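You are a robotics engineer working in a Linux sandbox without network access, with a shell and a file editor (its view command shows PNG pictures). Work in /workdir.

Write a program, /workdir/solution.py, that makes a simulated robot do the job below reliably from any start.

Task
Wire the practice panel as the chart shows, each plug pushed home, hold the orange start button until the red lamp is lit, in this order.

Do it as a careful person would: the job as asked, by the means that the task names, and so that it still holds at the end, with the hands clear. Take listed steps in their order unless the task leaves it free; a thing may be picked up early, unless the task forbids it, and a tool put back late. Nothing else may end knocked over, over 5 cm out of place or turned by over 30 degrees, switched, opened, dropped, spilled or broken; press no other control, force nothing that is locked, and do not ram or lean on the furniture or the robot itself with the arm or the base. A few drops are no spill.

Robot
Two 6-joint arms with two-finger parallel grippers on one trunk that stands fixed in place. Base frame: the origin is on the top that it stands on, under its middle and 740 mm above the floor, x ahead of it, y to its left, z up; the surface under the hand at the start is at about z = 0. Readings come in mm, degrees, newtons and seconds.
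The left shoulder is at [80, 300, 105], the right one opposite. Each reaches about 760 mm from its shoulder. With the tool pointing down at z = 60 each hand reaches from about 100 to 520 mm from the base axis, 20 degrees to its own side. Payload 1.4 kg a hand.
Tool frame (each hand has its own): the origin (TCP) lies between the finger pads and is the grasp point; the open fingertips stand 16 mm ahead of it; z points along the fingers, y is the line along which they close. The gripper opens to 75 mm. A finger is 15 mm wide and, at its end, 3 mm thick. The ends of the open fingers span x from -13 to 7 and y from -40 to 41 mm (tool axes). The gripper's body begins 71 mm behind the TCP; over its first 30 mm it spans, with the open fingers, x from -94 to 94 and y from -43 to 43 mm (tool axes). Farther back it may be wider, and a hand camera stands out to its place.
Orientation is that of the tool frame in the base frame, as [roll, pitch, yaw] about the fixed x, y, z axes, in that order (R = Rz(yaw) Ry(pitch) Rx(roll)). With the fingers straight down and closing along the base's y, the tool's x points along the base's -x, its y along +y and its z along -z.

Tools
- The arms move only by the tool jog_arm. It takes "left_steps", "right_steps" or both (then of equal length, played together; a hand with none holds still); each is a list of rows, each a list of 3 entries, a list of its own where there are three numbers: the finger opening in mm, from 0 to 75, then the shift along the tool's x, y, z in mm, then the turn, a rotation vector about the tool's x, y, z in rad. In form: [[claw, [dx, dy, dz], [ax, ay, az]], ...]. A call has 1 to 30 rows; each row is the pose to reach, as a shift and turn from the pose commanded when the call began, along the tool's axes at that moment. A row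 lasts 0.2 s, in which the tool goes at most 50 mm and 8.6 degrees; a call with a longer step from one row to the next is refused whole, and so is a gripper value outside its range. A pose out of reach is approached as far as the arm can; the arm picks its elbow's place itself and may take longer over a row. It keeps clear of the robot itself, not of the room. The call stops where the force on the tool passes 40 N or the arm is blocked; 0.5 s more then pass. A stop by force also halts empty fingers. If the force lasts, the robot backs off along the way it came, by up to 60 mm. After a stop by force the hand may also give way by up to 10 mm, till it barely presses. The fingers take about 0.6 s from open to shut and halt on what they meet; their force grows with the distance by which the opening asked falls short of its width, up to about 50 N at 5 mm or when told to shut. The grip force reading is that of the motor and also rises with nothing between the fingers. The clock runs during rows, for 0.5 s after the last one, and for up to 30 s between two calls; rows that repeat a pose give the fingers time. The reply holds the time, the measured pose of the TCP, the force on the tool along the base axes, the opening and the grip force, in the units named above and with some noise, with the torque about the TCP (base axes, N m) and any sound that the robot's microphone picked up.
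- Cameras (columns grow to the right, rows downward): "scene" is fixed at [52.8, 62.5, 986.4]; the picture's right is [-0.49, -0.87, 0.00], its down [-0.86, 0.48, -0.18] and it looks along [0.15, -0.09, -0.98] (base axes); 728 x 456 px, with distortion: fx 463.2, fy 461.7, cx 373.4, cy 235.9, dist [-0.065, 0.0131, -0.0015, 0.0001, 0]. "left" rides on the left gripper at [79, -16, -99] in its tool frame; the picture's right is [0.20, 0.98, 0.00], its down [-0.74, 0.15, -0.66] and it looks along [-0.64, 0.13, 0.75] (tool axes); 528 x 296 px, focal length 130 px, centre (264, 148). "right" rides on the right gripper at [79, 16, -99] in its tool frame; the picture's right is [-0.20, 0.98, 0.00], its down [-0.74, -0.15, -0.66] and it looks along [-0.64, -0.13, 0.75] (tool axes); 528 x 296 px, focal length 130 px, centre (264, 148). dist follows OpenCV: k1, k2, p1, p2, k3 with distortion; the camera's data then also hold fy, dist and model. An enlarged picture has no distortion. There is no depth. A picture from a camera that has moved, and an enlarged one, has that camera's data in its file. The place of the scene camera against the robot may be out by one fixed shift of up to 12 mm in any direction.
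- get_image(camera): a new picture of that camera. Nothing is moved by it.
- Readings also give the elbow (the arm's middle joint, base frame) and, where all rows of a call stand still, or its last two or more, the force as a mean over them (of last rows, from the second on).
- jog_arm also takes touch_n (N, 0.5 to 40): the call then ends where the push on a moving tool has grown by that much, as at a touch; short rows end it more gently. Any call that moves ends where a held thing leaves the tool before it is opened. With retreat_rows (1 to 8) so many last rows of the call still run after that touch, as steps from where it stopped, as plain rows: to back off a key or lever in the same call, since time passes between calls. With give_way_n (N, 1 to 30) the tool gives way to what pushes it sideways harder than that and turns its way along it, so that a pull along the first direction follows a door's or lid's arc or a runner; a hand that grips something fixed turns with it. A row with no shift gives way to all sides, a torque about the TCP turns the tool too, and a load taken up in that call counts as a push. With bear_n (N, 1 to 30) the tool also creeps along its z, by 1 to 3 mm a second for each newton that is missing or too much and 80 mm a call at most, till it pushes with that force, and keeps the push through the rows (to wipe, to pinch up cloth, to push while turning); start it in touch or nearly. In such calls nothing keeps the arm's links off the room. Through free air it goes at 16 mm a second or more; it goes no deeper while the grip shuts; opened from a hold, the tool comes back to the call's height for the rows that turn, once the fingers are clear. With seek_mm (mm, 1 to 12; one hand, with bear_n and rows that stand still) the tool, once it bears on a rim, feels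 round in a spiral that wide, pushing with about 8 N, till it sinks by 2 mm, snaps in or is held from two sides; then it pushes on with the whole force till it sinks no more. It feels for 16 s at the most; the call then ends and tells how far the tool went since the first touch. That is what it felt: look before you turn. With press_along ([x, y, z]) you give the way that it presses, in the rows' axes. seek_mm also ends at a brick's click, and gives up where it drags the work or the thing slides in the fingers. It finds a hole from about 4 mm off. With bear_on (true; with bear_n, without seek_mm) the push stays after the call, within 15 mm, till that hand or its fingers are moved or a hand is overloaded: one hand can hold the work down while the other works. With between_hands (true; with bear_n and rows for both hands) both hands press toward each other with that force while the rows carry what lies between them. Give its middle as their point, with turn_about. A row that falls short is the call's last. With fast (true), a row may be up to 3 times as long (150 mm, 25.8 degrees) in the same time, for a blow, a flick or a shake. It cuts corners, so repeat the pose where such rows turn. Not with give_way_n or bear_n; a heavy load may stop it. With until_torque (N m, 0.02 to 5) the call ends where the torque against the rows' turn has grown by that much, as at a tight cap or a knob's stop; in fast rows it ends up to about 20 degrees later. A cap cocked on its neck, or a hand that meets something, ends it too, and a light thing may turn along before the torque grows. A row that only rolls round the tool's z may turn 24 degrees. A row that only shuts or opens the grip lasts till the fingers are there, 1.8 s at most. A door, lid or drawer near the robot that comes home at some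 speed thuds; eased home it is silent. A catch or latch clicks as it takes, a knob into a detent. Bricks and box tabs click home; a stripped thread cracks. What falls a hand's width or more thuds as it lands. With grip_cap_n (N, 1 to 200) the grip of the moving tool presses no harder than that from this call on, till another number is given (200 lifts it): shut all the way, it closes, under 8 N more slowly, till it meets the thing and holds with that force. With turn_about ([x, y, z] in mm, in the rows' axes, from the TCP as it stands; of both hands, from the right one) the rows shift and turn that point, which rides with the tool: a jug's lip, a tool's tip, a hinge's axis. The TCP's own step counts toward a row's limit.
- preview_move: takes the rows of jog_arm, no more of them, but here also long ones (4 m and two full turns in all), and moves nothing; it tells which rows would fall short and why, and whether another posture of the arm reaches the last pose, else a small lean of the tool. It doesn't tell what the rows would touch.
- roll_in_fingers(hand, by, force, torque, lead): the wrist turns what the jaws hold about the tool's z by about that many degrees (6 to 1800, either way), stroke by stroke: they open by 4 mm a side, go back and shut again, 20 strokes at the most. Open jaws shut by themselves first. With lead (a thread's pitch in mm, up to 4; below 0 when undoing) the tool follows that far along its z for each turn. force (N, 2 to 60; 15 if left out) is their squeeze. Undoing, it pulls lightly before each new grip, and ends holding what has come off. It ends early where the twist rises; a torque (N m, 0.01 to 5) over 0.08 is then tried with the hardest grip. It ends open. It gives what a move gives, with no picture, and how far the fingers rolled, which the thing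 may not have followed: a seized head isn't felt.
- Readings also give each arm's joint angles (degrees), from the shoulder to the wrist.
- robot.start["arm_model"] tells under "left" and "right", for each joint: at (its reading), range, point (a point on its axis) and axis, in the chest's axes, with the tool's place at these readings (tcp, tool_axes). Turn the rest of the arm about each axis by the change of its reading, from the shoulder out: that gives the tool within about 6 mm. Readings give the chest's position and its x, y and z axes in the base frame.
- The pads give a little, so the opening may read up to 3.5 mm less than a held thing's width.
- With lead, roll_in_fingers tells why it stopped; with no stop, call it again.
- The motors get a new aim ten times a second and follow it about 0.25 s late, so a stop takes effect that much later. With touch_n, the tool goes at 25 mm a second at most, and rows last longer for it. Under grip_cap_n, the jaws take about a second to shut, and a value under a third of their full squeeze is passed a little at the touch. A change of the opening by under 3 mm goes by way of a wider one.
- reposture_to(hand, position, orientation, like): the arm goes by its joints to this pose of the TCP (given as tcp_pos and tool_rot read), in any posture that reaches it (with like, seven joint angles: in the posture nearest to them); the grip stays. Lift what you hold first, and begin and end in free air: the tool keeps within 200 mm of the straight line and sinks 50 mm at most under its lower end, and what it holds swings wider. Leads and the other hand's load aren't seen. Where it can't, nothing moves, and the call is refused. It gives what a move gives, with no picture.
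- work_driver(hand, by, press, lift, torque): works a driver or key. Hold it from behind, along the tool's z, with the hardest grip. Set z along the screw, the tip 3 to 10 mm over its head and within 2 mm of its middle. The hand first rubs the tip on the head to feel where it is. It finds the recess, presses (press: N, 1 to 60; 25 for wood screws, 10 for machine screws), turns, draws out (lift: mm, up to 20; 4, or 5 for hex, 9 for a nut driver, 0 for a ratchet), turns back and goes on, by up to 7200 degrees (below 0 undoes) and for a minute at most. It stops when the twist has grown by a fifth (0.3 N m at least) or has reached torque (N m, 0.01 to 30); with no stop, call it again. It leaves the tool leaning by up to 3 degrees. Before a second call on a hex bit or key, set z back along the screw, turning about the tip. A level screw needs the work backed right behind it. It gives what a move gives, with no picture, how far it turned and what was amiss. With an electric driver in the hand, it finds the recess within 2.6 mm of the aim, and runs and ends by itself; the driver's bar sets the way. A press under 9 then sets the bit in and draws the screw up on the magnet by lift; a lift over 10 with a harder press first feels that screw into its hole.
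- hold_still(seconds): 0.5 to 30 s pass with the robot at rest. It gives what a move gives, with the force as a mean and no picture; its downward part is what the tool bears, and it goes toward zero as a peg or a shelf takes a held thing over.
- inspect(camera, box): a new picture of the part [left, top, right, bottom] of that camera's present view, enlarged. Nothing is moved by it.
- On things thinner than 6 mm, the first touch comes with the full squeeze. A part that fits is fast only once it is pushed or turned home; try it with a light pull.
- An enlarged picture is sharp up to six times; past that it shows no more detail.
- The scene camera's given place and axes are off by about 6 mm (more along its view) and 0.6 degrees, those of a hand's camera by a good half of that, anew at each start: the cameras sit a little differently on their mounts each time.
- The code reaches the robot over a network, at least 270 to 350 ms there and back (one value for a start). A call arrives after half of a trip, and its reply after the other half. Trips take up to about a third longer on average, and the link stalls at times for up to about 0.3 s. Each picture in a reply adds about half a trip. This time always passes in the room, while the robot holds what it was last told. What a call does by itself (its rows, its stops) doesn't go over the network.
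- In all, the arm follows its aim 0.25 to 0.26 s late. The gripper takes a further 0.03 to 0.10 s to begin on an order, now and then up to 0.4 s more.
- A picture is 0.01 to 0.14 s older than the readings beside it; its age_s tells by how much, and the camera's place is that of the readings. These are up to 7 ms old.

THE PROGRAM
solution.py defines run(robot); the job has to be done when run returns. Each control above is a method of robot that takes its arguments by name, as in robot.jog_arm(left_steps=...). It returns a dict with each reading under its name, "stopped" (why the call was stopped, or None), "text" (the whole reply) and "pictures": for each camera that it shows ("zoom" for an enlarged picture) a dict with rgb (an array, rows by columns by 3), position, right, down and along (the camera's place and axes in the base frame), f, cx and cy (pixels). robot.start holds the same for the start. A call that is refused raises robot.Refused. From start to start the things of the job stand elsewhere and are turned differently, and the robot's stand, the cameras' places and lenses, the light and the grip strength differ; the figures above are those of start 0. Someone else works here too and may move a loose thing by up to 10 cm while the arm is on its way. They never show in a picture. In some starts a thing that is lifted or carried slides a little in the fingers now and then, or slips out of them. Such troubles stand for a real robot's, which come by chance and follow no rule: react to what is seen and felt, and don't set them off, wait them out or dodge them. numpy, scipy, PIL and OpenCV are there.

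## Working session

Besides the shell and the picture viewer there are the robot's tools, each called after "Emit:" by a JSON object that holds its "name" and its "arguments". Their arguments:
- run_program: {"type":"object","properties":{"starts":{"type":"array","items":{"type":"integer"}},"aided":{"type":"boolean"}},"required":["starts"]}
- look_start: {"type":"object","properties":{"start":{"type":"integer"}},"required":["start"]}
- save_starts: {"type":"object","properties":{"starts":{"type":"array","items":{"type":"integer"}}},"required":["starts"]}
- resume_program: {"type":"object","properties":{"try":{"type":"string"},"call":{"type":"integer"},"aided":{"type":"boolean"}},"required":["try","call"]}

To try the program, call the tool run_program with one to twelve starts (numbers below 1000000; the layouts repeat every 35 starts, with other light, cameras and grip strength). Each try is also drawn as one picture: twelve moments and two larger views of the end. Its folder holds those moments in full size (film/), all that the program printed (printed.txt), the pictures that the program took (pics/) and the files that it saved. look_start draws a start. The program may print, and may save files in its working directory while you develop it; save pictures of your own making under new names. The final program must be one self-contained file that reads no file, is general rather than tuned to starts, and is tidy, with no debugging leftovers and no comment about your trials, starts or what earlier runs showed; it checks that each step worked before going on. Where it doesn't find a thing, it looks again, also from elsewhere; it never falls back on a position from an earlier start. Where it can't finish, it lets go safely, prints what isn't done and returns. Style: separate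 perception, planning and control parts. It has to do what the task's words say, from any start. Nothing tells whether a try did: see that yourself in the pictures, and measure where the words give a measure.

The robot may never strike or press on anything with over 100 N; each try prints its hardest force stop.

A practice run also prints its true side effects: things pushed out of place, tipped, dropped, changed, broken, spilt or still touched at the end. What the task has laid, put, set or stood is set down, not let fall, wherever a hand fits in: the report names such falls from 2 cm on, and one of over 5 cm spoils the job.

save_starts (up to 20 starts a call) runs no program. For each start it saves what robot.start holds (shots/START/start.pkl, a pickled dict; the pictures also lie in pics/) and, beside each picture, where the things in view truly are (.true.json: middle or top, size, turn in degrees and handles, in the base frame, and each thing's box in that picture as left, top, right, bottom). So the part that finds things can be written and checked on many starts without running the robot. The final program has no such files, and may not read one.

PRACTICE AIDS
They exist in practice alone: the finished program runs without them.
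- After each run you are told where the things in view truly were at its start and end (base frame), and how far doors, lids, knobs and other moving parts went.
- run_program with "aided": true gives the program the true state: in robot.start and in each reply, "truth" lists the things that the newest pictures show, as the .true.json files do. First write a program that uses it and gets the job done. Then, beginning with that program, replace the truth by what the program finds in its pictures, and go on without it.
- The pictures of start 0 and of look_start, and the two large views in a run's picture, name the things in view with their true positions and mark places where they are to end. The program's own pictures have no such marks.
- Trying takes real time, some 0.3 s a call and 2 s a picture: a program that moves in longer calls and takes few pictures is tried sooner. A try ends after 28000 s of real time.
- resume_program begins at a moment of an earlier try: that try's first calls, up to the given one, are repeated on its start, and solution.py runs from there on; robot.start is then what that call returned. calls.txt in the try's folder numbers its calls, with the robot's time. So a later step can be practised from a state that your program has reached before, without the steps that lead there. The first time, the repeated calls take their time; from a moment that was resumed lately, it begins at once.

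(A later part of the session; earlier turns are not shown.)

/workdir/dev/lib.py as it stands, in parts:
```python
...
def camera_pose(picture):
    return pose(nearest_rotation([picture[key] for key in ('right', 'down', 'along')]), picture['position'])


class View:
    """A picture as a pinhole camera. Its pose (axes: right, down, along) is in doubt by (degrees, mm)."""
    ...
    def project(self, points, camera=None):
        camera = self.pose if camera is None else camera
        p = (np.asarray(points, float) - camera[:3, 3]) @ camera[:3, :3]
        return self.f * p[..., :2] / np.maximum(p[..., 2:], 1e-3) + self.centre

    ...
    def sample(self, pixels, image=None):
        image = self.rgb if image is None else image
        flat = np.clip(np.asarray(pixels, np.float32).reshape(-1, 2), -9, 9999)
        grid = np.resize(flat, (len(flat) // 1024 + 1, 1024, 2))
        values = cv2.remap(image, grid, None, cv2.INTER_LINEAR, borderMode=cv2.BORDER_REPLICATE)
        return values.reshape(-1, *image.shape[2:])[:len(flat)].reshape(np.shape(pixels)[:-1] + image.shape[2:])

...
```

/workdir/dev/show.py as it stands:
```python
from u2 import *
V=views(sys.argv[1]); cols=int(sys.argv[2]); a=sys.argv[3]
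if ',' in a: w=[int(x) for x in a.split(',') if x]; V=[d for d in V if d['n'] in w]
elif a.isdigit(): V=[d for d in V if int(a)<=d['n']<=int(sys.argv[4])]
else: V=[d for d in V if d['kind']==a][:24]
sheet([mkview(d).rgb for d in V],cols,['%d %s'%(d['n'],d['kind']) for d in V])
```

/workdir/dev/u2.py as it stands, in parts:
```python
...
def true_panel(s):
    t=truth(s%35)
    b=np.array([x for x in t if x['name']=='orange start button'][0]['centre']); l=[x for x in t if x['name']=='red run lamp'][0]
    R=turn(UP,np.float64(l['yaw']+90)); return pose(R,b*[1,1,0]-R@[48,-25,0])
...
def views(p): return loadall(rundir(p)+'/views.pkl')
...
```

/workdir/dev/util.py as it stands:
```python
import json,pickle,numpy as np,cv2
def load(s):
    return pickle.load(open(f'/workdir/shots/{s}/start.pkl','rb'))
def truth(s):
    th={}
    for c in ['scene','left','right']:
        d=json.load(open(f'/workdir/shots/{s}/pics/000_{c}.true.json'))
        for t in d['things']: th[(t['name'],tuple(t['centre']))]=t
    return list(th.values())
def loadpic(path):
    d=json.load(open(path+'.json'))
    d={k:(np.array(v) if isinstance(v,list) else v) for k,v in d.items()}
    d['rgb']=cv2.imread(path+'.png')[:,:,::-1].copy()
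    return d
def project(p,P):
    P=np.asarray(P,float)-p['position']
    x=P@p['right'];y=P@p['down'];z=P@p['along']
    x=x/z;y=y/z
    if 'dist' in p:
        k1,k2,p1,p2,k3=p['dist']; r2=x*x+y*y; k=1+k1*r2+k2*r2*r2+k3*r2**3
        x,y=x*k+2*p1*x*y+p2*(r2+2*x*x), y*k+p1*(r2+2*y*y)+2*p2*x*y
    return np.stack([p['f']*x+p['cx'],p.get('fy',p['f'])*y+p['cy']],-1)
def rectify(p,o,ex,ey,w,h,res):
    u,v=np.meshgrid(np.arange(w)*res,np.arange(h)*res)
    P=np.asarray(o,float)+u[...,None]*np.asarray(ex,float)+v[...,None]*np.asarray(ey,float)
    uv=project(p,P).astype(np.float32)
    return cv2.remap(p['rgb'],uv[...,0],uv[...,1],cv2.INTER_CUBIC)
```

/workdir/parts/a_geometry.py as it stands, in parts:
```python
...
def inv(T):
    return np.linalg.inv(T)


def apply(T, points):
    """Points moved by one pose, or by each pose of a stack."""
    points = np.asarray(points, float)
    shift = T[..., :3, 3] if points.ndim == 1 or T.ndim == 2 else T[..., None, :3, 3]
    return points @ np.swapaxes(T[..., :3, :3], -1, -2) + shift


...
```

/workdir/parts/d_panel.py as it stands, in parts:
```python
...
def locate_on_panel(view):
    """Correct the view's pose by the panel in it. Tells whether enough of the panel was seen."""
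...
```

```bash
cd /workdir && ls runs | tail -8 && ls runs/023_start34 && grep -v "press:" runs/023_start34/printed.txt | cut -c1-210 | head -150
```

```text
019_start9
020_start8
021_start8
022_start8
023_start11
023_start15
023_start34
023_start8
calls.txt
film
film.png
pics
printed.txt
solution.py
states.pkl
views.pkl
[26 72s] CAL left 4 [-0.   0.1  0.4  0.7  1.4  2.3  0.4 -0.5  0.  -7.6 -3.8  0.4] [ 73.2 -17.8 -97.2]
[26 72s] CAL right 4 [ 1.  -0.   0.3  0.3  0.4  0.6 -0.5 -0.6  0.1 -1.6 -8.2 -0.4] [  76.9   19.6 -100.5]
[28 72s] STEP red [[-52, 296, 6, 177, -1], [-50, 344, 6, 177, -1]] true [[-51, 343, 6, 178, 0], [-52, 295, 6, 178, 0]] -> ('left', 'left', '+24 V', [-50, 344], 'cost 4.4 grasp 2.3 angle 67')
[30 81s]   lying [-53, 346, 5, 178, 0] others 3 true [[-51, 343, 6, 178, 0], [-52, 295, 6, 178, 0]]
[32 84s]   lying [-53, 346, 7, 178, 1] others 1 true [[-51, 343, 6, 178, 0], [-52, 295, 6, 178, 0]]
[38 96s]   held ang 65.4 back 23.8 sunk 0.3 b0.88 p0.92 prior 65.5 gap 11.1
[49 120s]   held ang 29.1 back 23.7 sunk 1.3 b0.75 p0.70 prior 29.0 gap 11.2
[49 120s] pivoted [ 94.8 127.4 123.5] [[102, 127, 97, -179, 85], [57, 213, 6, 146, 0]]
[51 124s]   socket off [-0.4  1.1 32.9] lean 0.4 ang 29.1 back 23.4 sunk 1.0 b0.63 p0.50 | along -2.5 truelean 4
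[53 127s]   socket off [ 0.3 -0.1  9.2] lean 0.4 ang 29.2 back 23.2 sunk 0.8 b0.69 p0.70 | along -3.2 truelean 4
[57 132s]   socket off [-0.5 -1.3  2.7] lean 0.6 ang 29.1 back 23.5 sunk 1.1 b0.80 p0.45 | along -2.7 truelean 4
[61 137s]   socket off [-0.  -0.5  5.6] lean 0.8 ang 29.1 back 23.2 sunk 0.8 b0.71 p0.50 | along -3.2 truelean 3
[63 141s]   socket off [ 0.4 -0.8 -7.3] lean 0.9 ang 29.0 back 24.3 sunk 1.8 b0.69 p0.10 | along -1.5 truelean 4
[65 150s]   ! ['heard: snap']
[67 153s]   socket off [ -0.1  -0.5 -16.5] lean 0.6 None | along -1.7 truelean 4
[69 159s] INSERTED +24 V [[12, 122, 63, 151, 89], [61, 211, 6, 114, 0]]
[72 164s] STEP red [[61, 211, 6, 111, 0]] true [[12, 122, 63, 151, 89], [61, 211, 6, 114, 0]] -> ('left', 'left', 'FUSE 1', [61, 211], 'cost 5.3 grasp 5.2 angle 90')
[74 174s]   lying [59, 210, 5, 110, -1] others 0 true [[12, 122, 63, 151, 89], [61, 211, 6, 114, 0]]
[76 178s]   lying [59, 211, 5, 110, -3] others 0 true [[12, 122, 63, 151, 89], [61, 211, 6, 114, 0]]
[84 193s]   held ang 89.1 back 23.3 sunk 2.4 b1.00 p0.90 prior 89.2 gap 11.2
[95 220s]   held ang 36.6 back 25.4 sunk 1.8 b0.79 p0.29 prior 36.5 gap 11.0
[95 220s] pivoted [ 94.9  86.1 124.1] [[12, 122, 63, 151, 90], [104, 85, 97, -89, 82]]
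[97 224s]   socket off [ 0.1  0.1 34.9] lean 1.0 ang 36.5 back 24.4 sunk 0.2 b0.57 p0.75 | along -3.9 truelean 7
[101 230s]   socket off [-2.8  1.   8.9] lean 0.1 ang 36.7 back 23.2 sunk -2.5 b0.56 p0.71 | along -6.9 truelean 8
[105 235s]   socket off [-0.2 -0.9  3.3] lean 0.3 ang 36.4 back 23.4 sunk -2.1 b0.43 p0.60 | along -6.6 truelean 8
[107 240s]   socket off [-0.3 -0.4 -4.2] lean 0.2 ang 36.4 back 24.5 sunk -0.0 b0.58 p0.62 | along -3.9 truelean 8
[112 256s]   socket off [  0.   -0.4 -11.5] lean 0.7 ang 36.5 back 25.1 sunk 0.9 b0.65 p0.14 | along -2.9 truelean 7
[112 256s] PUSH FAILED
[114 259s]   socket off [-2.  -0.1  9.5] lean 7.2 ang 43.3 back 25.1 sunk 6.0 b0.66 p0.62 | along -2.4 truelean 2
[118 266s]   socket off [0.8 1.6 1.2] lean 0.4 ang 43.4 back 25.2 sunk 6.3 b0.62 p0.52 | along -1.4 truelean 4
[122 271s]   socket off [0.4 1.2 2.1] lean 0.6 ang 43.4 back 25.0 sunk 6.1 b0.62 p0.52 | along -1.9 truelean 4
[126 276s]   socket off [-0.2  0.7  4. ] lean 0.4 ang 43.4 back 25.2 sunk 6.1 b0.62 p0.52 | along -1.7 truelean 5
[128 281s]   socket off [-3.8  1.2 -7.6] lean 0.8 ang 43.5 back 25.1 sunk 5.9 b0.55 p0.14 | along -2.8 truelean 4
[129 287s]   ! ['heard: snap']
[131 290s]   socket off [ -2.4   0.5 -16.9] lean 0.5 ang 43.5 back 25.4 sunk 5.9 b0.60 p0.05 | along -1.4 truelean 3
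[133 295s] INSERTED FUSE 1 [[12, 122, 63, 149, 90], [12, 76, 63, -110, 90]]
[136 300s] STEP yellow [[-136, 168, 6, 179, 0], [-135, 217, 6, 178, 0]] true [[-136, 216, 6, 179, 0], [-136, 168, 6, 179, 0]] -> ('left', 'left', 'FUSE 2', [-135, 217], 'cost 2.3 grasp 2.3 angle 66')
[138 307s]   lying [-139, 219, 6, 178, 1] others 1 true [[-136, 216, 6, 179, 0], [-136, 168, 6, 179, 0]]
[140 311s]   lying [-139, 218, 8, 179, 0] others 1 true [[-136, 216, 6, 179, 0], [-136, 168, 6, 179, 0]]
[146 322s]   held ang 66.0 back 23.6 sunk 0.3 b0.90 p0.62 prior 66.1 gap 11.2
[158 348s]   held ang 29.1 back 23.5 sunk 0.5 b0.78 p0.70 prior 28.8 gap 10.9
[158 348s] pivoted [ 94.   61.8 121.8] [[102, 62, 95, -179, 84], [55, 180, 6, -29, 0]]
[160 354s]   socket off [ 2.3  1.6 33.3] lean 0.6 ang 28.9 back 23.3 sunk 0.5 b0.80 p0.65 | along -3.7 truelean 6
[162 357s]   socket off [0.6 0.1 7.9] lean 0.3 ang 29.0 back 23.4 sunk 0.5 b0.56 p0.50 | along -3.3 truelean 6
[166 362s]   socket off [-0.2 -0.4  2.7] lean 0.2 ang 28.9 back 23.7 sunk 0.9 b0.75 p0.50 | along -2.8 truelean 6
[168 367s]   socket off [ 0.4 -1.2 -5. ] lean 0.4 ang 28.8 back 24.1 sunk 1.3 b0.78 p0.40 | along -2.4 truelean 6
[173 382s]   socket off [ -0.2  -0.4 -15. ] lean 0.7 ang 28.9 back 24.7 sunk 1.0 b0.84 p0.10 | along -1.6 truelean 5
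[173 382s] PUSH FAILED
[175 385s]   socket off [ 0.1 -0.9  9.9] lean 5.9 ang 35.5 back 23.8 sunk 5.4 b0.68 p0.67 | along -2.0 truelean 1
[179 391s]   socket off [0.6 0.3 2.9] lean 0.2 ang 35.6 back 23.9 sunk 5.9 b0.54 p0.81 | along -1.1 truelean 5
[181 395s]   socket off [ 6.4 -5.8 -1.2] lean 2.1 ang 35.6 back 24.1 sunk 6.0 b0.51 p0.48 | along -1.3 truelean 7
[183 398s]   socket off [ 7.  -4.7 22.9] lean 2.1 ang 35.6 back 23.8 sunk 6.0 b0.57 p0.70 | along -0.9 truelean 7
[187 404s]   socket off [ 0.1 -0.5  5.7] lean 0.5 ang 35.6 back 24.0 sunk 6.1 b0.57 p0.67 | along -1.2 truelean 5
[191 409s]   socket off [ 0.6 -1.2  2.4] lean 0.4 ang 35.6 back 23.9 sunk 5.7 b0.51 p0.62 | along -2.1 truelean 5
[193 414s]   socket off [ 3.9 -7.5 -1.2] lean 1.3 ang 35.6 back 24.0 sunk 6.0 b0.54 p0.52 | along -0.8 truelean 6
[195 416s]   socket off [ 1.5 -6.  20.2] lean 0.9 ang 35.6 back 23.6 sunk 5.8 b0.43 p0.52 | along -1.3 truelean 6
[199 423s]   socket off [ 0.4 -0.7  6.3] lean 0.2 ang 35.6 back 24.0 sunk 6.1 b0.49 p0.52 | along -1.3 truelean 5
[203 429s]   socket off [ 1.6 -1.6  2.8] lean 0.2 ang 35.6 back 24.0 sunk 6.1 b0.54 p0.71 | along -1.1 truelean 5
[205 433s]   socket off [ 4.4 -7.3 -1.1] lean 1.7 ang 35.6 back 23.9 sunk 5.9 b0.55 p0.62 | along -1.3 truelean 6
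[206 436s] PLUG_IN FAILED
[208 440s]   socket off [-0.7 -0.5 30.3] lean 0.7 ang 35.6 back 24.0 sunk 5.8 b0.78 p0.48 | along -0.8 truelean 5
[212 446s]   socket off [-0.1  0.5  7.2] lean 0.4 ang 35.6 back 24.0 sunk 5.9 b0.65 p0.57 | along -0.6 truelean 5
[216 452s]   socket off [-0.8  1.1  3.3] lean 1.0 ang 35.6 back 23.7 sunk 5.3 b0.70 p0.81 | along -1.2 truelean 5
[220 457s]   socket off [ 0.1 -0.4  4.6] lean 0.8 ang 35.6 back 23.8 sunk 5.5 b0.65 p0.71 | along -1.5 truelean 5
[222 461s]   socket off [-0.5  0.3  0.9] lean 0.9 ang 35.6 back 23.8 sunk 5.5 b0.62 p0.57 | along -1.3 truelean 6
[224 464s]   socket off [-0.5  1.  26.2] lean 0.9 ang 35.6 back 23.9 sunk 5.6 b0.78 p0.48 | along -1.0 truelean 6
[228 470s]   socket off [-2.3 -0.1  9.3] lean 0.1 ang 35.6 back 24.0 sunk 5.9 b0.73 p0.57 | along -1.0 truelean 5
[231 473s]   socket off [-1.  -0.3  5.1] lean 0.1 ang 35.6 back 23.9 sunk 5.6 b0.65 p0.57 | along -1.6 truelean 5
[233 477s]   socket off [-4.4 -0.4 -4.7] lean 0.9 ang 35.8 back 23.2 sunk 4.4 b0.70 p0.24 | along -2.7 truelean 4
[235 485s]   ! ['heard: snap']
[237 488s]   socket off [ -3.6  -0.6 -16.8] lean 1.2 ang 35.8 back 24.3 sunk 4.4 b0.76 p0.05 | along -2.3 truelean 4
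[239 494s] INSERTED FUSE 2 [[-48, 76, 63, 179, 90], [83, 193, 6, -87, 0]]
[242 499s] STEP yellow [[83, 193, 6, 93, 0]] true [[-48, 76, 63, 179, 90], [83, 193, 6, -87, 0]] -> ('left', 'left', 'START 13', [83, 193], 'cost 8.9 grasp 8.9 angle 114')
[244 510s]   lying [82, 193, 9, 92, 1] others 0 true [[-48, 76, 63, 179, 90], [83, 193, 6, -87, 0]]
[246 513s]   lying [81, 195, 9, 93, -1] others 0 true [[-48, 76, 63, 179, 90], [83, 193, 6, -87, 0]]
[252 524s]   held ang 115.0 back 18.6 sunk 2.5 b0.74 p0.83 prior 115.4 gap 11.1
[263 550s]   held ang 62.8 back 21.9 sunk 2.9 b0.65 p0.50 prior 62.9 gap 11.2
[263 550s] pivoted [ -77.9 -156.3  116.7] [[-48, 76, 63, 178, 89], [-72, -168, 96, -123, 84]]
[275 578s]   held ang 28.5 back 20.4 sunk -2.6 b0.52 p0.55 prior 28.3 gap 11.0
[275 578s] pivoted [ 94.7 -63.6 132.6] [[-48, 76, 63, 178, 90], [104, -64, 107, -41, 73]]
[277 583s]   socket off [ 2.   1.1 26. ] lean 0.8 ang 28.3 back 21.4 sunk -1.3 b0.58 p0.30 | along -5.7 truelean 19
[281 589s]   socket off [-1.6 -1.  11.3] lean 0.2 ang 28.5 back 20.7 sunk -2.4 b0.52 p0.80 | along -7.2 truelean 18
[285 594s]   socket off [-0.  -0.5  2.9] lean 0.2 ang 28.6 back 20.5 sunk -2.5 b0.58 p0.75 | along -8.0 truelean 18
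[287 599s]   socket off [ 0.9 -1.6 -0.3] lean 0.9 ang 28.4 back 20.8 sunk -2.3 b0.60 p0.55 | along -7.0 truelean 17
[289 602s]   socket off [-0.8  1.3 22.9] lean 0.2 ang 28.4 back 20.1 sunk -2.8 b0.55 p0.55 | along -7.7 truelean 18
[293 608s]   socket off [ 1.4 -1.   8.4] lean 0.4 ang 28.4 back 20.6 sunk -2.3 b0.55 p0.65 | along -7.3 truelean 17
[297 613s]   socket off [ 0.4 -0.3  2.7] lean 0.3 ang 28.6 back 20.7 sunk -2.5 b0.58 p0.65 | along -7.9 truelean 17
[299 618s]   socket off [ 1.  -1.6 -0.2] lean 1.0 ang 28.4 back 20.7 sunk -2.1 b0.58 p0.45 | along -7.1 truelean 17
[301 621s]   socket off [-1.9  2.5 21.9] lean 0.2 ang 28.4 back 20.7 sunk -1.9 b0.52 p0.35 | along -6.7 truelean 18
[305 628s]   socket off [-0.3  1.9  6.5] lean 0.6 ang 28.4 back 20.6 sunk -2.3 b0.53 p0.70 | along -8.0 truelean 18
[309 633s]   socket off [ 0.1 -0.6  2.8] lean 0.8 ang 28.5 back 21.1 sunk -1.8 b0.50 p0.60 | along -7.0 truelean 18
[311 638s]   socket off [ 0.9 -1.5 -0.3] lean 0.6 ang 28.5 back 20.9 sunk -2.1 b0.55 p0.75 | along -7.3 truelean 18
[313 641s]   socket off [ 0.6 -0.1 22.8] lean 0.8 ang 28.5 back 20.1 sunk -2.7 b0.53 p0.65 | along -8.1 truelean 18
[317 647s]   socket off [0.5 0.1 5.7] lean 0.2 ang 28.5 back 20.8 sunk -2.2 b0.55 p0.65 | along -7.3 truelean 17
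[319 651s]   socket off [ 1.7 -2.2 -0.9] lean 0.5 ang 28.4 back 21.6 sunk -1.0 b0.64 p0.50 | along -5.7 truelean 17
[320 654s] PLUG_IN FAILED
[322 658s]   socket off [ 0.5 -0.2 32.7] lean 0.3 None | along -6.1 truelean 17
[326 665s]   socket off [ 1.5 -1.6  7. ] lean 0.3 ang 28.5 back 22.0 sunk -0.3 b0.65 p0.40 | along -4.9 truelean 17
[330 670s]   socket off [-0.5  0.3  2.4] lean 0.1 ang 28.5 back 22.7 sunk 0.6 b0.70 p0.25 | along -3.7 truelean 17
[332 674s]   socket off [-8.7 -2.2  2.5] lean 22.5 ang 51.2 back 21.9 sunk 7.5 b0.85 p0.61 | along -2.5 truelean 17
[334 678s]   socket off [-7.  -3.5 28.8] lean 22.2 ang 51.1 back 22.4 sunk 9.2 b0.56 p0.52 | along -0.4 truelean 17
[337 684s]   socket off [-2.5 -0.6  9. ] lean 0.4 None | along -0.7 truelean 5
[341 689s]   socket off [-3.8  1.3  6.2] lean 0.6 None | along -0.8 truelean 5
[345 695s]   socket off [-3.5  0.3  5.2] lean 1.0 None | along -0.5 truelean 5
[347 700s]   socket off [-2.8 -0.3 -5.2] lean 1.0 None | along -0.9 truelean 5
[350 712s]   ! ['left hand out of reach, approached as far as the arm can: row 10 (row 10: the arm would me', 'heard: snap']
[352 716s]   socket off [ -1.5  -0.3 -17.4] lean 0.6 None | along -0.3 truelean 3
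[354 721s] INSERTED START 13 [[-48, 76, 63, 177, 90], [-8, -25, 63, -44, 89]]
[357 727s] STEP green [[-89, -189, 6, 150, 1], [-113, -230, 6, 150, 0]] true [[-90, -188, 6, 150, 0], [-114, -230, 6, 150, 0]] -> ('right', 'right', 'RUN X1', [-113, -230], 'cost 3.3 grasp 2.4 angle 66')
[359 733s]   lying [-116, -231, 7, 150, 0] others 1 true [[-90, -188, 6, 150, 0], [-114, -230, 6, 150, 0]]
[361 737s]   lying [-116, -231, 6, 151, 2] others 1 true [[-90, -188, 6, 150, 0], [-114, -230, 6, 150, 0]]
[367 748s]   held ang 64.0 back 23.0 sunk -1.5 b0.90 p0.88 prior 63.9 gap 11.5
[377 771s]   held ang 28.8 back 23.6 sunk 3.9 b0.57 p0.65 prior 28.5 gap 10.9
[377 771s] pivoted [  92.  -127.6  121.3] [[-16, -167, 6, 12, 0], [101, -128, 95, -180, 89]]
[379 776s]   socket off [ 1.5  0.2 32.1] lean 0.6 ang 28.8 back 23.6 sunk 4.1 b0.55 p0.65 | along 0.0 truelean 0
[381 779s]   socket off [-1.1  0.6  8.7] lean 0.2 ang 28.8 back 23.5 sunk 3.8 b0.57 p0.45 | along -0.9 truelean 0
[385 785s]   socket off [2.5 1.1 5.4] lean 0.8 ang 28.8 back 23.5 sunk 3.9 b0.57 p0.65 | along -1.0 truelean 1
[389 790s]   socket off [-0.8  0.4  3.4] lean 0.6 ang 28.8 back 23.4 sunk 3.7 b0.54 p0.75 | along -1.0 truelean 0
[391 794s]   socket off [ 0.1  0.6 -8.7] lean 0.8 ang 28.6 back 24.0 sunk 4.5 b0.54 p0.20 | along -0.3 truelean 0
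[392 800s]   ! ['heard: snap']
[394 803s]   socket off [  0.    0.4 -17.3] lean 0.2 ang 28.6 back 24.0 sunk 4.4 b0.57 p0.10 | along 0.1 truelean 0
[396 808s] INSERTED RUN X1 [[-16, -163, 6, 4, 0], [-8, -75, 63, -131, 90]]
[399 813s] STEP green [[-15, -163, 6, -177, 0], [-28, -156, 58, -176, -2]] true [[-16, -163, 6, 4, 0], [-8, -75, 63, -131, 90]] -> ('right', 'right', 'START 14', [-28, -156], 'cost 3.6 grasp 3.5 angle 84')
[401 820s]   lying [-18, -165, 6, -177, 0] others 1 true [[-16, -163, 6, 4, 0], [-8, -75, 63, -131, 90]]
[401 820s]   (raise) the right hand cannot take the green plug where it lies
Setback: the right hand cannot take the green plug where it lies.
[404 825s] STEP green [[-15, -163, 6, -176, 0]] true [[-16, -163, 6, 4, 0], [-8, -75, 63, -131, 90]] -> None
[404 825s] HANDSEARCH green
[407 840s] STEP green [[-17, -162, 6, -179, 1]] true [[-16, -163, 6, 4, 0], [-8, -75, 63, -131, 90]] -> None
[407 840s]   (raise) no green plug lies where a hand can take it
Setback: no green plug lies where a hand can take it.
[409 840s] STEP green [[-15, -163, 6, -176, 1]] true [[-16, -163, 6, 4, 0], [-8, -75, 63, -131, 90]] -> None
[409 840s] HANDSEARCH green
[412 852s] STEP green [[-9, -166, 4, -177, -3]] true [[-16, -163, 6, 4, 0], [-8, -75, 63, -131, 90]] -> None
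[412 852s]   (raise) no green plug lies where a hand can take it
Setback: no green plug lies where a hand can take it.
[414 852s] STEP green [[-15, -163, 6, -177, 0], [-28, -156, 58, -176, -1]] true [[-16, -163, 6, 4, 0], [-8, -75, 63, -131, 90]] -> ('left', 'left', 'START 14', [-28, -156], 'cost 5.3 grasp 5.2 angle 91')
[414 852s] HANDSEARCH green
[417 863s] STEP green [[-16, -164, 5, -176, 0]] true [[-16, -163, 6, 4, 0], [-8, -75, 63, -131, 90]] -> None
[417 863s]   (raise) no green plug lies where a hand can take it
Setback: no green plug lies where a hand can take it.
[419 863s] STEP blue [[104, -241, 6, 139, 0], [76, -326, 6, 175, -1]] true [[104, -241, 6, 139, 0], [76, -326, 6, 174, 0]] -> ('right', 'right', 'RUN X2', [76, -326], 'cost 8.9 grasp 3.9 angle 91')
[421 868s]   lying [77, -326, 6, 174, -1] others 1 true [[104, -241, 6, 139, 0], [76, -326, 6, 174, 0]]
[423 872s]   lying [77, -326, 7, 174, 0] others 1 true [[104, -241, 6, 139, 0], [76, -326, 6, 174, 0]]
[429 882s]   held ang 89.6 back 24.5 sunk -2.8 b0.91 p0.80 prior 89.7 gap 11.2
[439 906s]   held ang 38.5 back 23.0 sunk -0.0 b0.82 p0.76 prior 38.3 gap 11.3
[439 906s] pivoted [  94.3 -130.8  126.8] [[112, -233, 8, -135, -4], [102, -130, 102, -167, 86]]
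[441 911s]   socket off [ 1.8  1.2 33.6] lean 0.7 ang 38.3 back 22.8 sunk -0.2 b0.81 p0.43 | along -2.0 truelean 3
[443 914s]   socket off [0.2 0.4 6.9] lean 0.1 ang 38.3 back 23.1 sunk 0.1 b0.91 p0.33 | along -1.4 truelean 4
[447 919s]   socket off [1.  1.6 4.4] lean 0.3 ang 38.3 back 23.1 sunk 0.1 b0.85 p0.43 | along -2.0 truelean 3
```

```bash
cd /workdir && grep -v -e "press:" -e "socket off" -e "  lying" -e "Setback" runs/023_start11/printed.txt | cut -c1-190 | head -70; grep -e STEP -e INSERTED runs/023_start34/printed.txt | sed -n 17,22p | cut -c1-190
```

```text
[27 76s] CAL left 4 [  0.3   0.2   0.5   1.9   0.7   0.8   0.3  -0.4  -0.   13.4 -13.    0. ] [  78.5  -12.1 -101.1]
[27 76s] CAL right 4 [  0.8  -0.1   0.9   3.1   0.1  -2.   -0.7  -0.3   0.1  22.6 -19.    0.4] [  77.    19.3 -103.6]
[29 76s] STEP red [[-78, 356, 6, 143, 0], [-105, 316, 6, 141, 0]] true [[-78, 355, 6, 143, 1], [-106, 316, 6, 142, 1]] -> ('left', 'left', '+24 V', [-78, 356], 'cost 5.1 grasp 2.4 angle 66')
[39 101s]   held ang 66.4 back 23.5 sunk 1.5 b0.97 p0.96 prior 66.4 gap 11.1
[49 124s]   held ang 29.5 back 24.1 sunk 1.2 b0.78 p0.74 prior 29.3 gap 11.2
[49 124s] pivoted [ 95.1 126.3 125.4] [[103, 126, 99, -179, 85], [-84, 285, 7, 158, 3]]
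[70 164s] PUSH FAILED
[84 191s]   ! ['heard: snap']
[88 200s] INSERTED +24 V [[12, 122, 63, 151, 90], [-84, 285, 7, 159, 3]]
[91 205s] STEP red [[-84, 285, 6, 137, 0]] true [[12, 122, 63, 151, 90], [-84, 285, 7, 159, 3]] -> ('left', 'left', 'FUSE 1', [-84, 285], 'cost 2.4 grasp 2.3 angle 66')
[101 229s]   held ang 66.7 back 26.3 sunk 2.8 b0.88 p0.83 prior 66.7 gap 11.6
[113 256s]   held ang 29.3 back 26.7 sunk 1.9 b0.68 p0.89 prior 29.3 gap 11.4
[113 256s] pivoted [ 93.7  85.2 129.3] [[12, 122, 63, 151, 90], [102, 85, 100, -89, 87]]
[127 283s]   ! ['heard: snap']
[131 292s] INSERTED FUSE 1 [[12, 122, 63, 150, 90], [12, 76, 63, -100, 89]]
[134 297s] STEP yellow [[-109, 198, 6, -150, -1], [-131, 239, 6, -159, 0]] true [[-132, 239, 6, -160, 0], [-110, 197, 6, -149, 0]] -> ('left', 'left', 'FUSE 2', [-131, 239], 'cost 3.3 grasp 
[144 318s]   held ang 66.5 back 23.5 sunk -1.7 b0.94 p0.71 prior 66.4 gap 11.0
[155 344s]   held ang 39.5 back 23.4 sunk 1.0 b0.85 p0.62 prior 39.4 gap 11.2
[155 344s] pivoted [ 93.8 105.6 126.1] [[103, 106, 102, -179, 87], [-28, 176, 6, -42, 0]]
[169 373s]   ! ['left hand out of reach, approached as far as the arm can: row 8 (row 8: the arm would meet', 'heard: snap']
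[173 382s] INSERTED FUSE 2 [[-48, 76, 63, 131, 89], [-13, 173, 6, -8, 0]]
[176 387s] STEP yellow [[-13, 173, 6, 172, 0]] true [[-48, 76, 63, 131, 89], [-13, 173, 6, -8, 0]] -> ('left', 'left', 'START 13', [-13, 173], 'cost 5.8 grasp 5.8 angle 71')
[187 411s]   held ang 70.4 back 22.5 sunk 5.0 b0.63 p0.73 prior 70.6 gap 11.4
[198 436s]   held ang 28.6 back 23.1 sunk -0.8 b0.85 p0.68 prior 28.5 gap 10.9
[198 436s] pivoted [ 96.3  40.2 118.5] [[-48, 76, 63, 131, 90], [104, 41, 91, -43, 75]]
[249 520s] PLUG_IN FAILED
[268 555s] PUSH FAILED
[280 577s]   ! ['heard: snap']
[284 585s] INSERTED START 13 [[-48, 76, 63, 130, 90], [-8, -25, 63, -44, 89]]
[287 591s] STEP green [[-117, -187, 6, -161, 0], [-101, -233, 6, -161, 0]] true [[-117, -187, 6, -161, 0], [-102, -233, 6, -161, 0]] -> ('right', 'right', 'RUN X1', [-101, -233], 'cost 3.4 g
[297 612s]   held ang 75.3 back 23.9 sunk 1.6 b0.84 p0.73 prior 75.4 gap 11.2
[308 637s]   held ang 29.6 back 23.9 sunk -1.4 b0.49 p0.70 prior 29.5 gap 11.3
[308 637s] pivoted [  95.4 -127.4  124. ] [[-45, -172, 7, -155, 0], [101, -126, 96, -180, 79]]
[329 682s] PUSH FAILED
[340 704s]   ! ['heard: snap']
[344 712s] INSERTED RUN X1 [[-52, -176, 7, -170, 5], [-8, -75, 63, -130, 90]]
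[347 717s] STEP green [[-51, -176, 6, -166, 0]] true [[-52, -176, 7, -170, 5], [-8, -75, 63, -130, 90]] -> ('right', 'right', 'START 14', [-51, -176], 'cost 5.6 grasp 5.5 angle 70')
[358 739s]   held ang 69.0 back 26.6 sunk 2.4 b0.87 p0.96 prior 68.8 gap 11.3
[367 761s]   held None prior 28.3 gap 11.4
[367 761s] pivoted [ 95.5  -1.3 118.8] [[102, -2, 88, 135, 78], [-8, -75, 63, -130, 90]]
[384 800s] PUSH FAILED
[397 825s]   ! ['heard: snap']
[401 834s] INSERTED START 14 [[-52, -25, 63, -145, 90], [-8, -75, 63, -129, 90]]
[404 840s] STEP blue [[93, -165, 6, 92, 0], [16, -9, 58, -141, -2]] true [[13, -9, 70, -109, 40], [93, -173, 6, -77, 0]] -> ('right', 'right', 'RUN X2', [93, -165], 'cost 3.2 grasp 2.8 angle
[416 865s]   held ang -87.6 back 24.4 sunk 2.8 b0.74 p0.00 prior -87.6 gap 11.0
[416 865s]   (raise) there is no place to turn the plug
[421 886s] LAID [  95.7 -220.5   79.7] [[9, -23, 61, -145, 16], [102, -201, 6, 51, 0]]
[424 893s] STEP blue [[102, -201, 6, 51, 0]] true [[9, -23, 61, -145, 16], [102, -201, 6, 51, 0]] -> ('right', 'right', 'RUN X2', [102, -201], 'cost 8.8 grasp 5.9 angle 70')
[434 913s]   held ang 69.4 back 23.9 sunk 4.6 b0.94 p1.00 prior 69.6 gap 11.6
[445 939s]   held ang 28.8 back 25.0 sunk 0.0 b0.61 p0.50 prior 28.5 gap 10.8
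[445 939s] pivoted [ 95.2   0.2 129.5] [[10, -24, 60, -140, 15], [103, 0, 102, -135, 76]]
[458 970s]   ! ['right hand out of reach, approached as far as the arm can: row 11 (row 11: the arm would m']
[459 971s]   ! ['right hand out of reach, approached as far as the arm can: row 2 (row 2: the arm would mee']
[461 976s] PUSH FAILED
[478 1012s] PUSH FAILED
[492 1040s]   ! ['heard: snap']
[496 1049s] INSERTED RUN X2 [[8, -24, 61, -139, 16], [-52, -75, 66, -55, 90]]
[499 1055s] STEP blue [] true [[8, -24, 61, -139, 16], [-52, -75, 66, -55, 90]] -> None
[499 1055s] HANDSEARCH blue
[513 1108s] STEP blue [[20, -31, 59, 179, 1]] true [[8, -24, 61, -139, 16], [-52, -75, 66, -55, 90]] -> None
[513 1108s]   (raise) no blue plug lies where a hand can take it
[515 1108s] STEP blue [] true [[8, -24, 61, -139, 16], [-52, -75, 66, -55, 90]] -> None
[515 1108s] HANDSEARCH blue
[563 1275s] STEP blue [] true [[8, -24, 61, -139, 16], [-52, -75, 66, -55, 90]] -> None
[563 1275s]   (raise) no loose blue plug was found
[563 1275s] CHECK 0 V
[569 1293s]   standing ('0 V',) None
[572 1298s] STEP blue [] true [[8, -24, 61, -139, 16], [-52, -75, 66, -55, 90]] -> None
[572 1298s] HANDSEARCH blue
[619 1456s] STEP blue [] true [[8, -24, 61, -139, 16], [-52, -75, 66, -55, 90]] -> None
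[417 863s] STEP green [[-16, -164, 5, -176, 0]] true [[-16, -163, 6, 4, 0], [-8, -75, 63, -131, 90]] -> None
[419 863s] STEP blue [[104, -241, 6, 139, 0], [76, -326, 6, 175, -1]] true [[104, -241, 6, 139, 0], [76, -326, 6, 174, 0]] -> ('right', 'right', 'RUN X2', [76, -326], 'cost 8.9 grasp 3.9 ang
[467 957s] INSERTED RUN X2 [[98, -208, 7, 98, 0], [-52, -75, 64, -127, 90]]
[470 963s] STEP blue [[98, -208, 6, -83, 0]] true [[98, -208, 7, 98, 0], [-52, -75, 64, -127, 90]] -> ('right', 'right', '0 V', [98, -208], 'cost 8.8 grasp 5.7 angle 90')
[514 1058s] INSERTED 0 V [[-48, 122, 63, 64, 90], [-52, -74, 65, -125, 88]]
[518 1066s] STEP green [[-15, -164, 6, -178, -1], [-28, -157, 58, -178, -1]] true [[-16, -164, 6, 2, 0], [-8, -75, 63, -131, 90]] -> ('left', 'left', 'START 14', [-28, -157], 'cost 5.7 grasp
```

View /workdir/runs/023_start11/film.png

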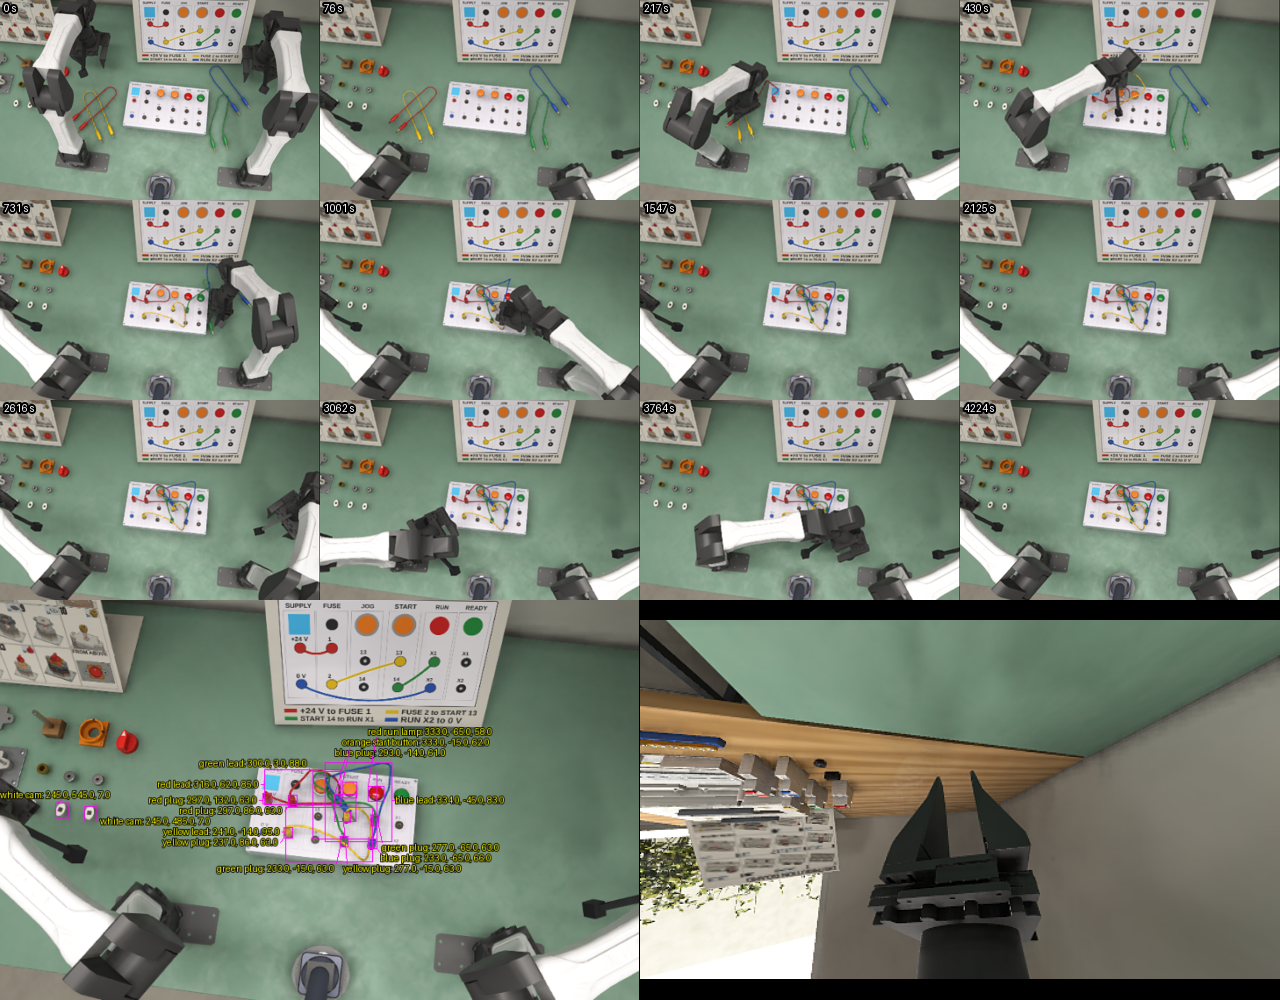

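```bash
cd /workdir/dev && python - <<'E'
from u2 import *
V=views('023_start11')
for d in V:
    if 285<=d['n']<=404 and d['true']['blue']: print(d['n'],d['kind'],[np.round(p[:3,3]).tolist() for p in d['true']['blue']])
E
python show.py 023_start11 3 285,289,291,308,346,349,351,358,367,369,403,404,286,345
```

```text
286 scene [[25.0, -271.0, 6.0], [55.0, -309.0, 6.0]]
287 scene [[25.0, -271.0, 6.0], [55.0, -309.0, 6.0]]
289 sight_lying [[25.0, -271.0, 6.0], [55.0, -309.0, 6.0]]
291 sight_lying [[25.0, -271.0, 6.0], [55.0, -309.0, 6.0]]
297 sight_held [[25.0, -271.0, 6.0], [55.0, -309.0, 6.0]]
308 sight_held [[90.0, -262.0, 8.0], [55.0, -309.0, 6.0]]
310 sight_socket [[65.0, -172.0, 20.0], [59.0, -312.0, 6.0]]
314 sight_socket [[60.0, -173.0, 16.0], [59.0, -313.0, 6.0]]
318 sight_socket [[59.0, -172.0, 15.0], [59.0, -313.0, 6.0]]
322 sight_socket [[59.0, -172.0, 15.0], [59.0, -313.0, 6.0]]
324 sight_socket [[54.0, -170.0, 14.0], [59.0, -313.0, 6.0]]
329 sight_socket [[54.0, -170.0, 14.0], [59.0, -313.0, 6.0]]
331 sight_socket [[51.0, -169.0, 16.0], [59.0, -313.0, 6.0]]
335 sight_socket [[49.0, -169.0, 15.0], [59.0, -313.0, 6.0]]
337 sight_socket [[49.0, -169.0, 15.0], [59.0, -313.0, 6.0]]
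339 sight_socket [[48.0, -169.0, 14.0], [59.0, -313.0, 6.0]]
342 sight_socket [[46.0, -169.0, 14.0], [59.0, -313.0, 6.0]]
346 scene [[46.0, -169.0, 14.0], [59.0, -313.0, 6.0]]
347 scene [[46.0, -169.0, 14.0], [59.0, -313.0, 6.0]]
349 sight_lying [[46.0, -169.0, 14.0], [59.0, -313.0, 6.0]]
351 sight_lying [[46.0, -170.0, 14.0], [59.0, -313.0, 6.0]]
358 sight_held [[41.0, -170.0, 12.0], [56.0, -310.0, 6.0]]
367 sight_held [[90.0, -92.0, 18.0], [62.0, -312.0, 6.0]]
369 sight_socket [[13.0, -12.0, 65.0], [94.0, -181.0, 6.0]]
373 sight_socket [[13.0, -13.0, 64.0], [94.0, -181.0, 6.0]]
377 sight_socket [[14.0, -13.0, 64.0], [95.0, -181.0, 6.0]]
379 sight_socket [[12.0, -13.0, 63.0], [101.0, -173.0, 6.0]]
384 sight_socket [[13.0, -15.0, 63.0], [99.0, -178.0, 6.0]]
386 sight_socket [[12.0, -15.0, 64.0], [96.0, -180.0, 6.0]]
390 sight_socket [[11.0, -14.0, 64.0], [96.0, -181.0, 6.0]]
394 sight_socket [[11.0, -14.0, 64.0], [96.0, -181.0, 6.0]]
396 sight_socket [[11.0, -14.0, 64.0], [95.0, -181.0, 6.0]]
399 sight_socket [[11.0, -14.0, 64.0], [95.0, -181.0, 6.0]]
403 scene [[11.0, -15.0, 65.0], [95.0, -181.0, 6.0]]
404 scene [[11.0, -15.0, 65.0], [95.0, -181.0, 6.0]]
```

View /workdir/dev/v.png

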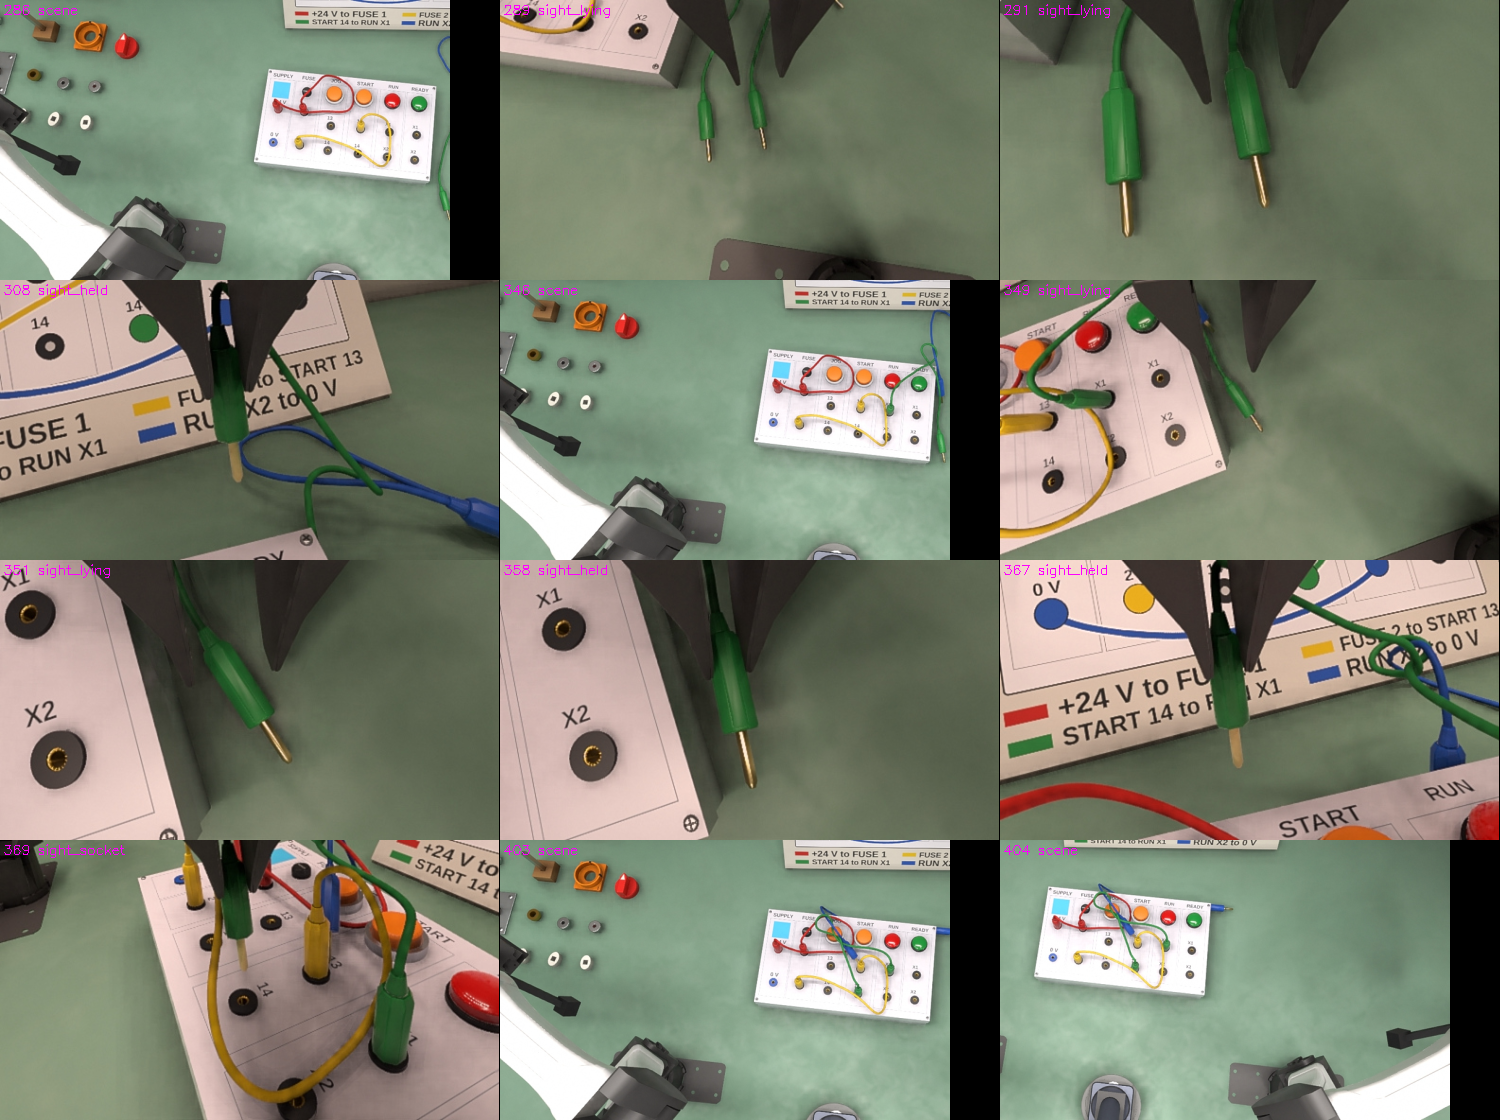

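```bash
cd /workdir
cd dev && python - <<'E'
from u2 import *
t=truth(11)
for x in t: print({k:v for k,v in x.items() if k not in('box',)} if x['name'] in('red lead','red plug') else x['name'])
import matplotlib
E
cat mock.py; grep -rh "preview" ../src/*.py ../runs/*/printed.txt | head -5; grep -h "would meet" ../runs/02*/calls.txt ../runs/01*/printed.txt | head -3 | cut -c1-400
```

```text
{'name': 'red lead', 'centre': [288.0, 273.0, 5.0], 'corners': [[204.0, 306.0, 6.0], [335.0, 216.0, 2.0], [356.0, 244.0, 2.0], [233.0, 346.0, 7.0]], 'top_z': 7.0}
{'name': 'red plug', 'centre': [207.0, 365.0, 6.0], 'size': [12.0, 12.0, 52.0], 'yaw': -127.0, 'tilt': 89, 'foot_top_z': [0.0, 13.0]}
{'name': 'red plug', 'centre': [179.0, 326.0, 6.0], 'size': [12.0, 12.0, 52.0], 'yaw': -128.0, 'tilt': 89, 'foot_top_z': [0.0, 13.0]}
yellow lead
yellow plug
yellow plug
green lead
green plug
green plug
blue lead
blue plug
blue plug
orange start button
red run lamp
red pointer knob
steel thumb nut
from u2 import *
import lib,traceback
WIRING={'red':['+24 V','FUSE 1'],'yellow':['FUSE 2','START 13'],'green':['RUN X1','START 14'],'blue':['RUN X2','0 V']}
class Robot:
    class Refused(Exception): pass
    def __init__(s,n):
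        s.start=pickle.load(open('/workdir/shots/%d/start.pkl'%n,'rb')); s.r={k:v for k,v in s.start.items() if k.startswith(('left_','right_'))}; s.calls=0; s.rows=0
        s.plugs={c:true_plugs(n,c) for c in LEAD_COLOURS}; s.snap=False
    def jog_arm(s,left_steps=None,right_steps=None,**k):
        name,rows=('left',left_steps) if left_steps else ('right',right_steps); s.calls+=1; s.rows+=len(rows)+3
        assert 1<=len(rows)<=30
        prev=IDENTITY
        for o,d,a in rows:
            T=pose(from_rotvec(np.degrees(a)),d); c=change_between(prev,T); prev=T
            assert length(c[3:])<=50 and length(c[:3])<=8.6,c
        T0=pose(Rotation.from_euler('xyz',s.r[name+'_tool_rot'],degrees=True).as_matrix(),s.r[name+'_tcp_pos']); T=T0@prev
        s.r[name+'_tcp_pos']=T[:3,3].tolist(); s.r[name+'_tool_rot']=Rotation.from_matrix(T[:3,:3]).as_euler('xyz',degrees=True).tolist(); s.r[name+'_finger_gap']=11.2 if o==0 else o
        t='heard: snap' if s.snap else ''; s.snap=False
        return dict(s.r,stopped=None,text=t)
    def hold_still(s,seconds): return dict(s.r,stopped=None,text='')
    def get_image(s,camera): return dict(text='',pictures={camera:s.start['pictures'][camera]})
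    def inspect(s,camera,box): return dict(text='',pictures={'zoom':{k:v for k,v in s.start['pictures'][camera].items() if k!='dist'}})
R=None
lib.locate_on_panel=lambda v:True
lib.find_camera_seat=lambda v,g:v.pose
lib.find_lying_plugs=lambda v,c,i:[Sighting(p,1,1,1) for p in R.plugs[c]]
lib.find_held_plug=lambda v,c,b,a:Sighting(b,1,1)
lib.find_standing_plug=lambda *a:5.
lib.unlikely_pixels=lambda *a:None
lib.is_lit=lambda *a:True
lib.Arm.FRICTION=np.full(6,1e-6); lib.Arm.STIFFNESS=np.full(6,1e9)
def study(job): job.wiring=WIRING; print('  study')
lib.Job.study_chart=study
_grip=Worker.grip
def grip(w,a):
    P=R.plugs[w.colour]
    if P: P.pop(int(np.argmin([length(p[:3,3]-w.arm.tool[:3,3]) for p in P])))
    _grip(w,a); R.log.append('%s%s%.0f'%(w.colour[0].upper(),w.arm.name[0],a))
Worker.grip=grip
_lay=Worker.lay_down
def lay(w,b): h=w.held; _lay(w,b); R.plugs[w.colour].append(frame(b.way,UP,np.r_[(b.tool@h)[:2,3],6])); R.log.append('lay%s'%b.tool[:2,3].round())
Worker.lay_down=lay
_piv=Worker.pivot
def piv(w,t): _piv(w,t); R.log.append('p%.0f'%w.angle)
Worker.pivot=piv
_glide=Arm.glide
def glide(a,goal,pace=.4,**o):
    if pace==0.1:
        f=sys._getframe(1); goal=shifted(f.f_locals['end'],-2*f.f_locals['way'])
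    return _glide(a,goal,pace,**o)
Arm.glide=glide
_ph=Worker.push_home
def ph(w,s): R.snap=True; return _ph(w,s)
Worker.push_home=ph
if os.environ.get("HOOKS"): os.chdir("/tmp"); exec(open("/workdir/dev/hooks.py").read(),lib.__dict__)
for n in map(int,sys.argv[1:]):
    R=Robot(n); R.log=[]; t=time.time(); print('start',n)
    try: run(R)
    except Exception: traceback.print_exc()
    print('  ',' '.join(R.log),'| calls',R.calls,'%.0fs sim'%(R.rows*.2),'%.0fs'%(time.time()-t),flush=True)Traceback (most recent call last):
  File "<stdin>", line 4, in <module>
ModuleNotFoundError: No module named 'matplotlib'
```

```bash
cd /workdir/dev && cat > lay2.py <<'E'
from u2 import *
ims=[]
for s in range(35):
    st=load(s); P=true_panel(s); W=inv(P)
    v=View(st['pictures']['scene'],W@camera_pose(st['pictures']['scene']),(0.7,12.)); locate_on_panel(v)
    xs,ys=np.meshgrid(np.arange(300,-320,-3.),np.arange(480,-480,-3.),indexing='ij')
    im=v.sample(v.project(np.stack([xs,ys,0*xs+3],-1))).copy()
    px=lambda p:(int((480-p[1])/3),int((300-p[0])/3))
    for y in(300,-300): cv2.circle(im,px(apply(W,[80,y,0.])),8,(255,0,255),-1)
    cv2.putText(im,str(s),(3,14),0,0.5,(255,255,0),2)
    ims.append(im)
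cv2.imwrite('v.png',np.vstack([np.hstack(ims[i:i+5]) for i in range(0,35,5)])[:,:,::-1])
E
python lay2.py
```

```text
(no output)
```

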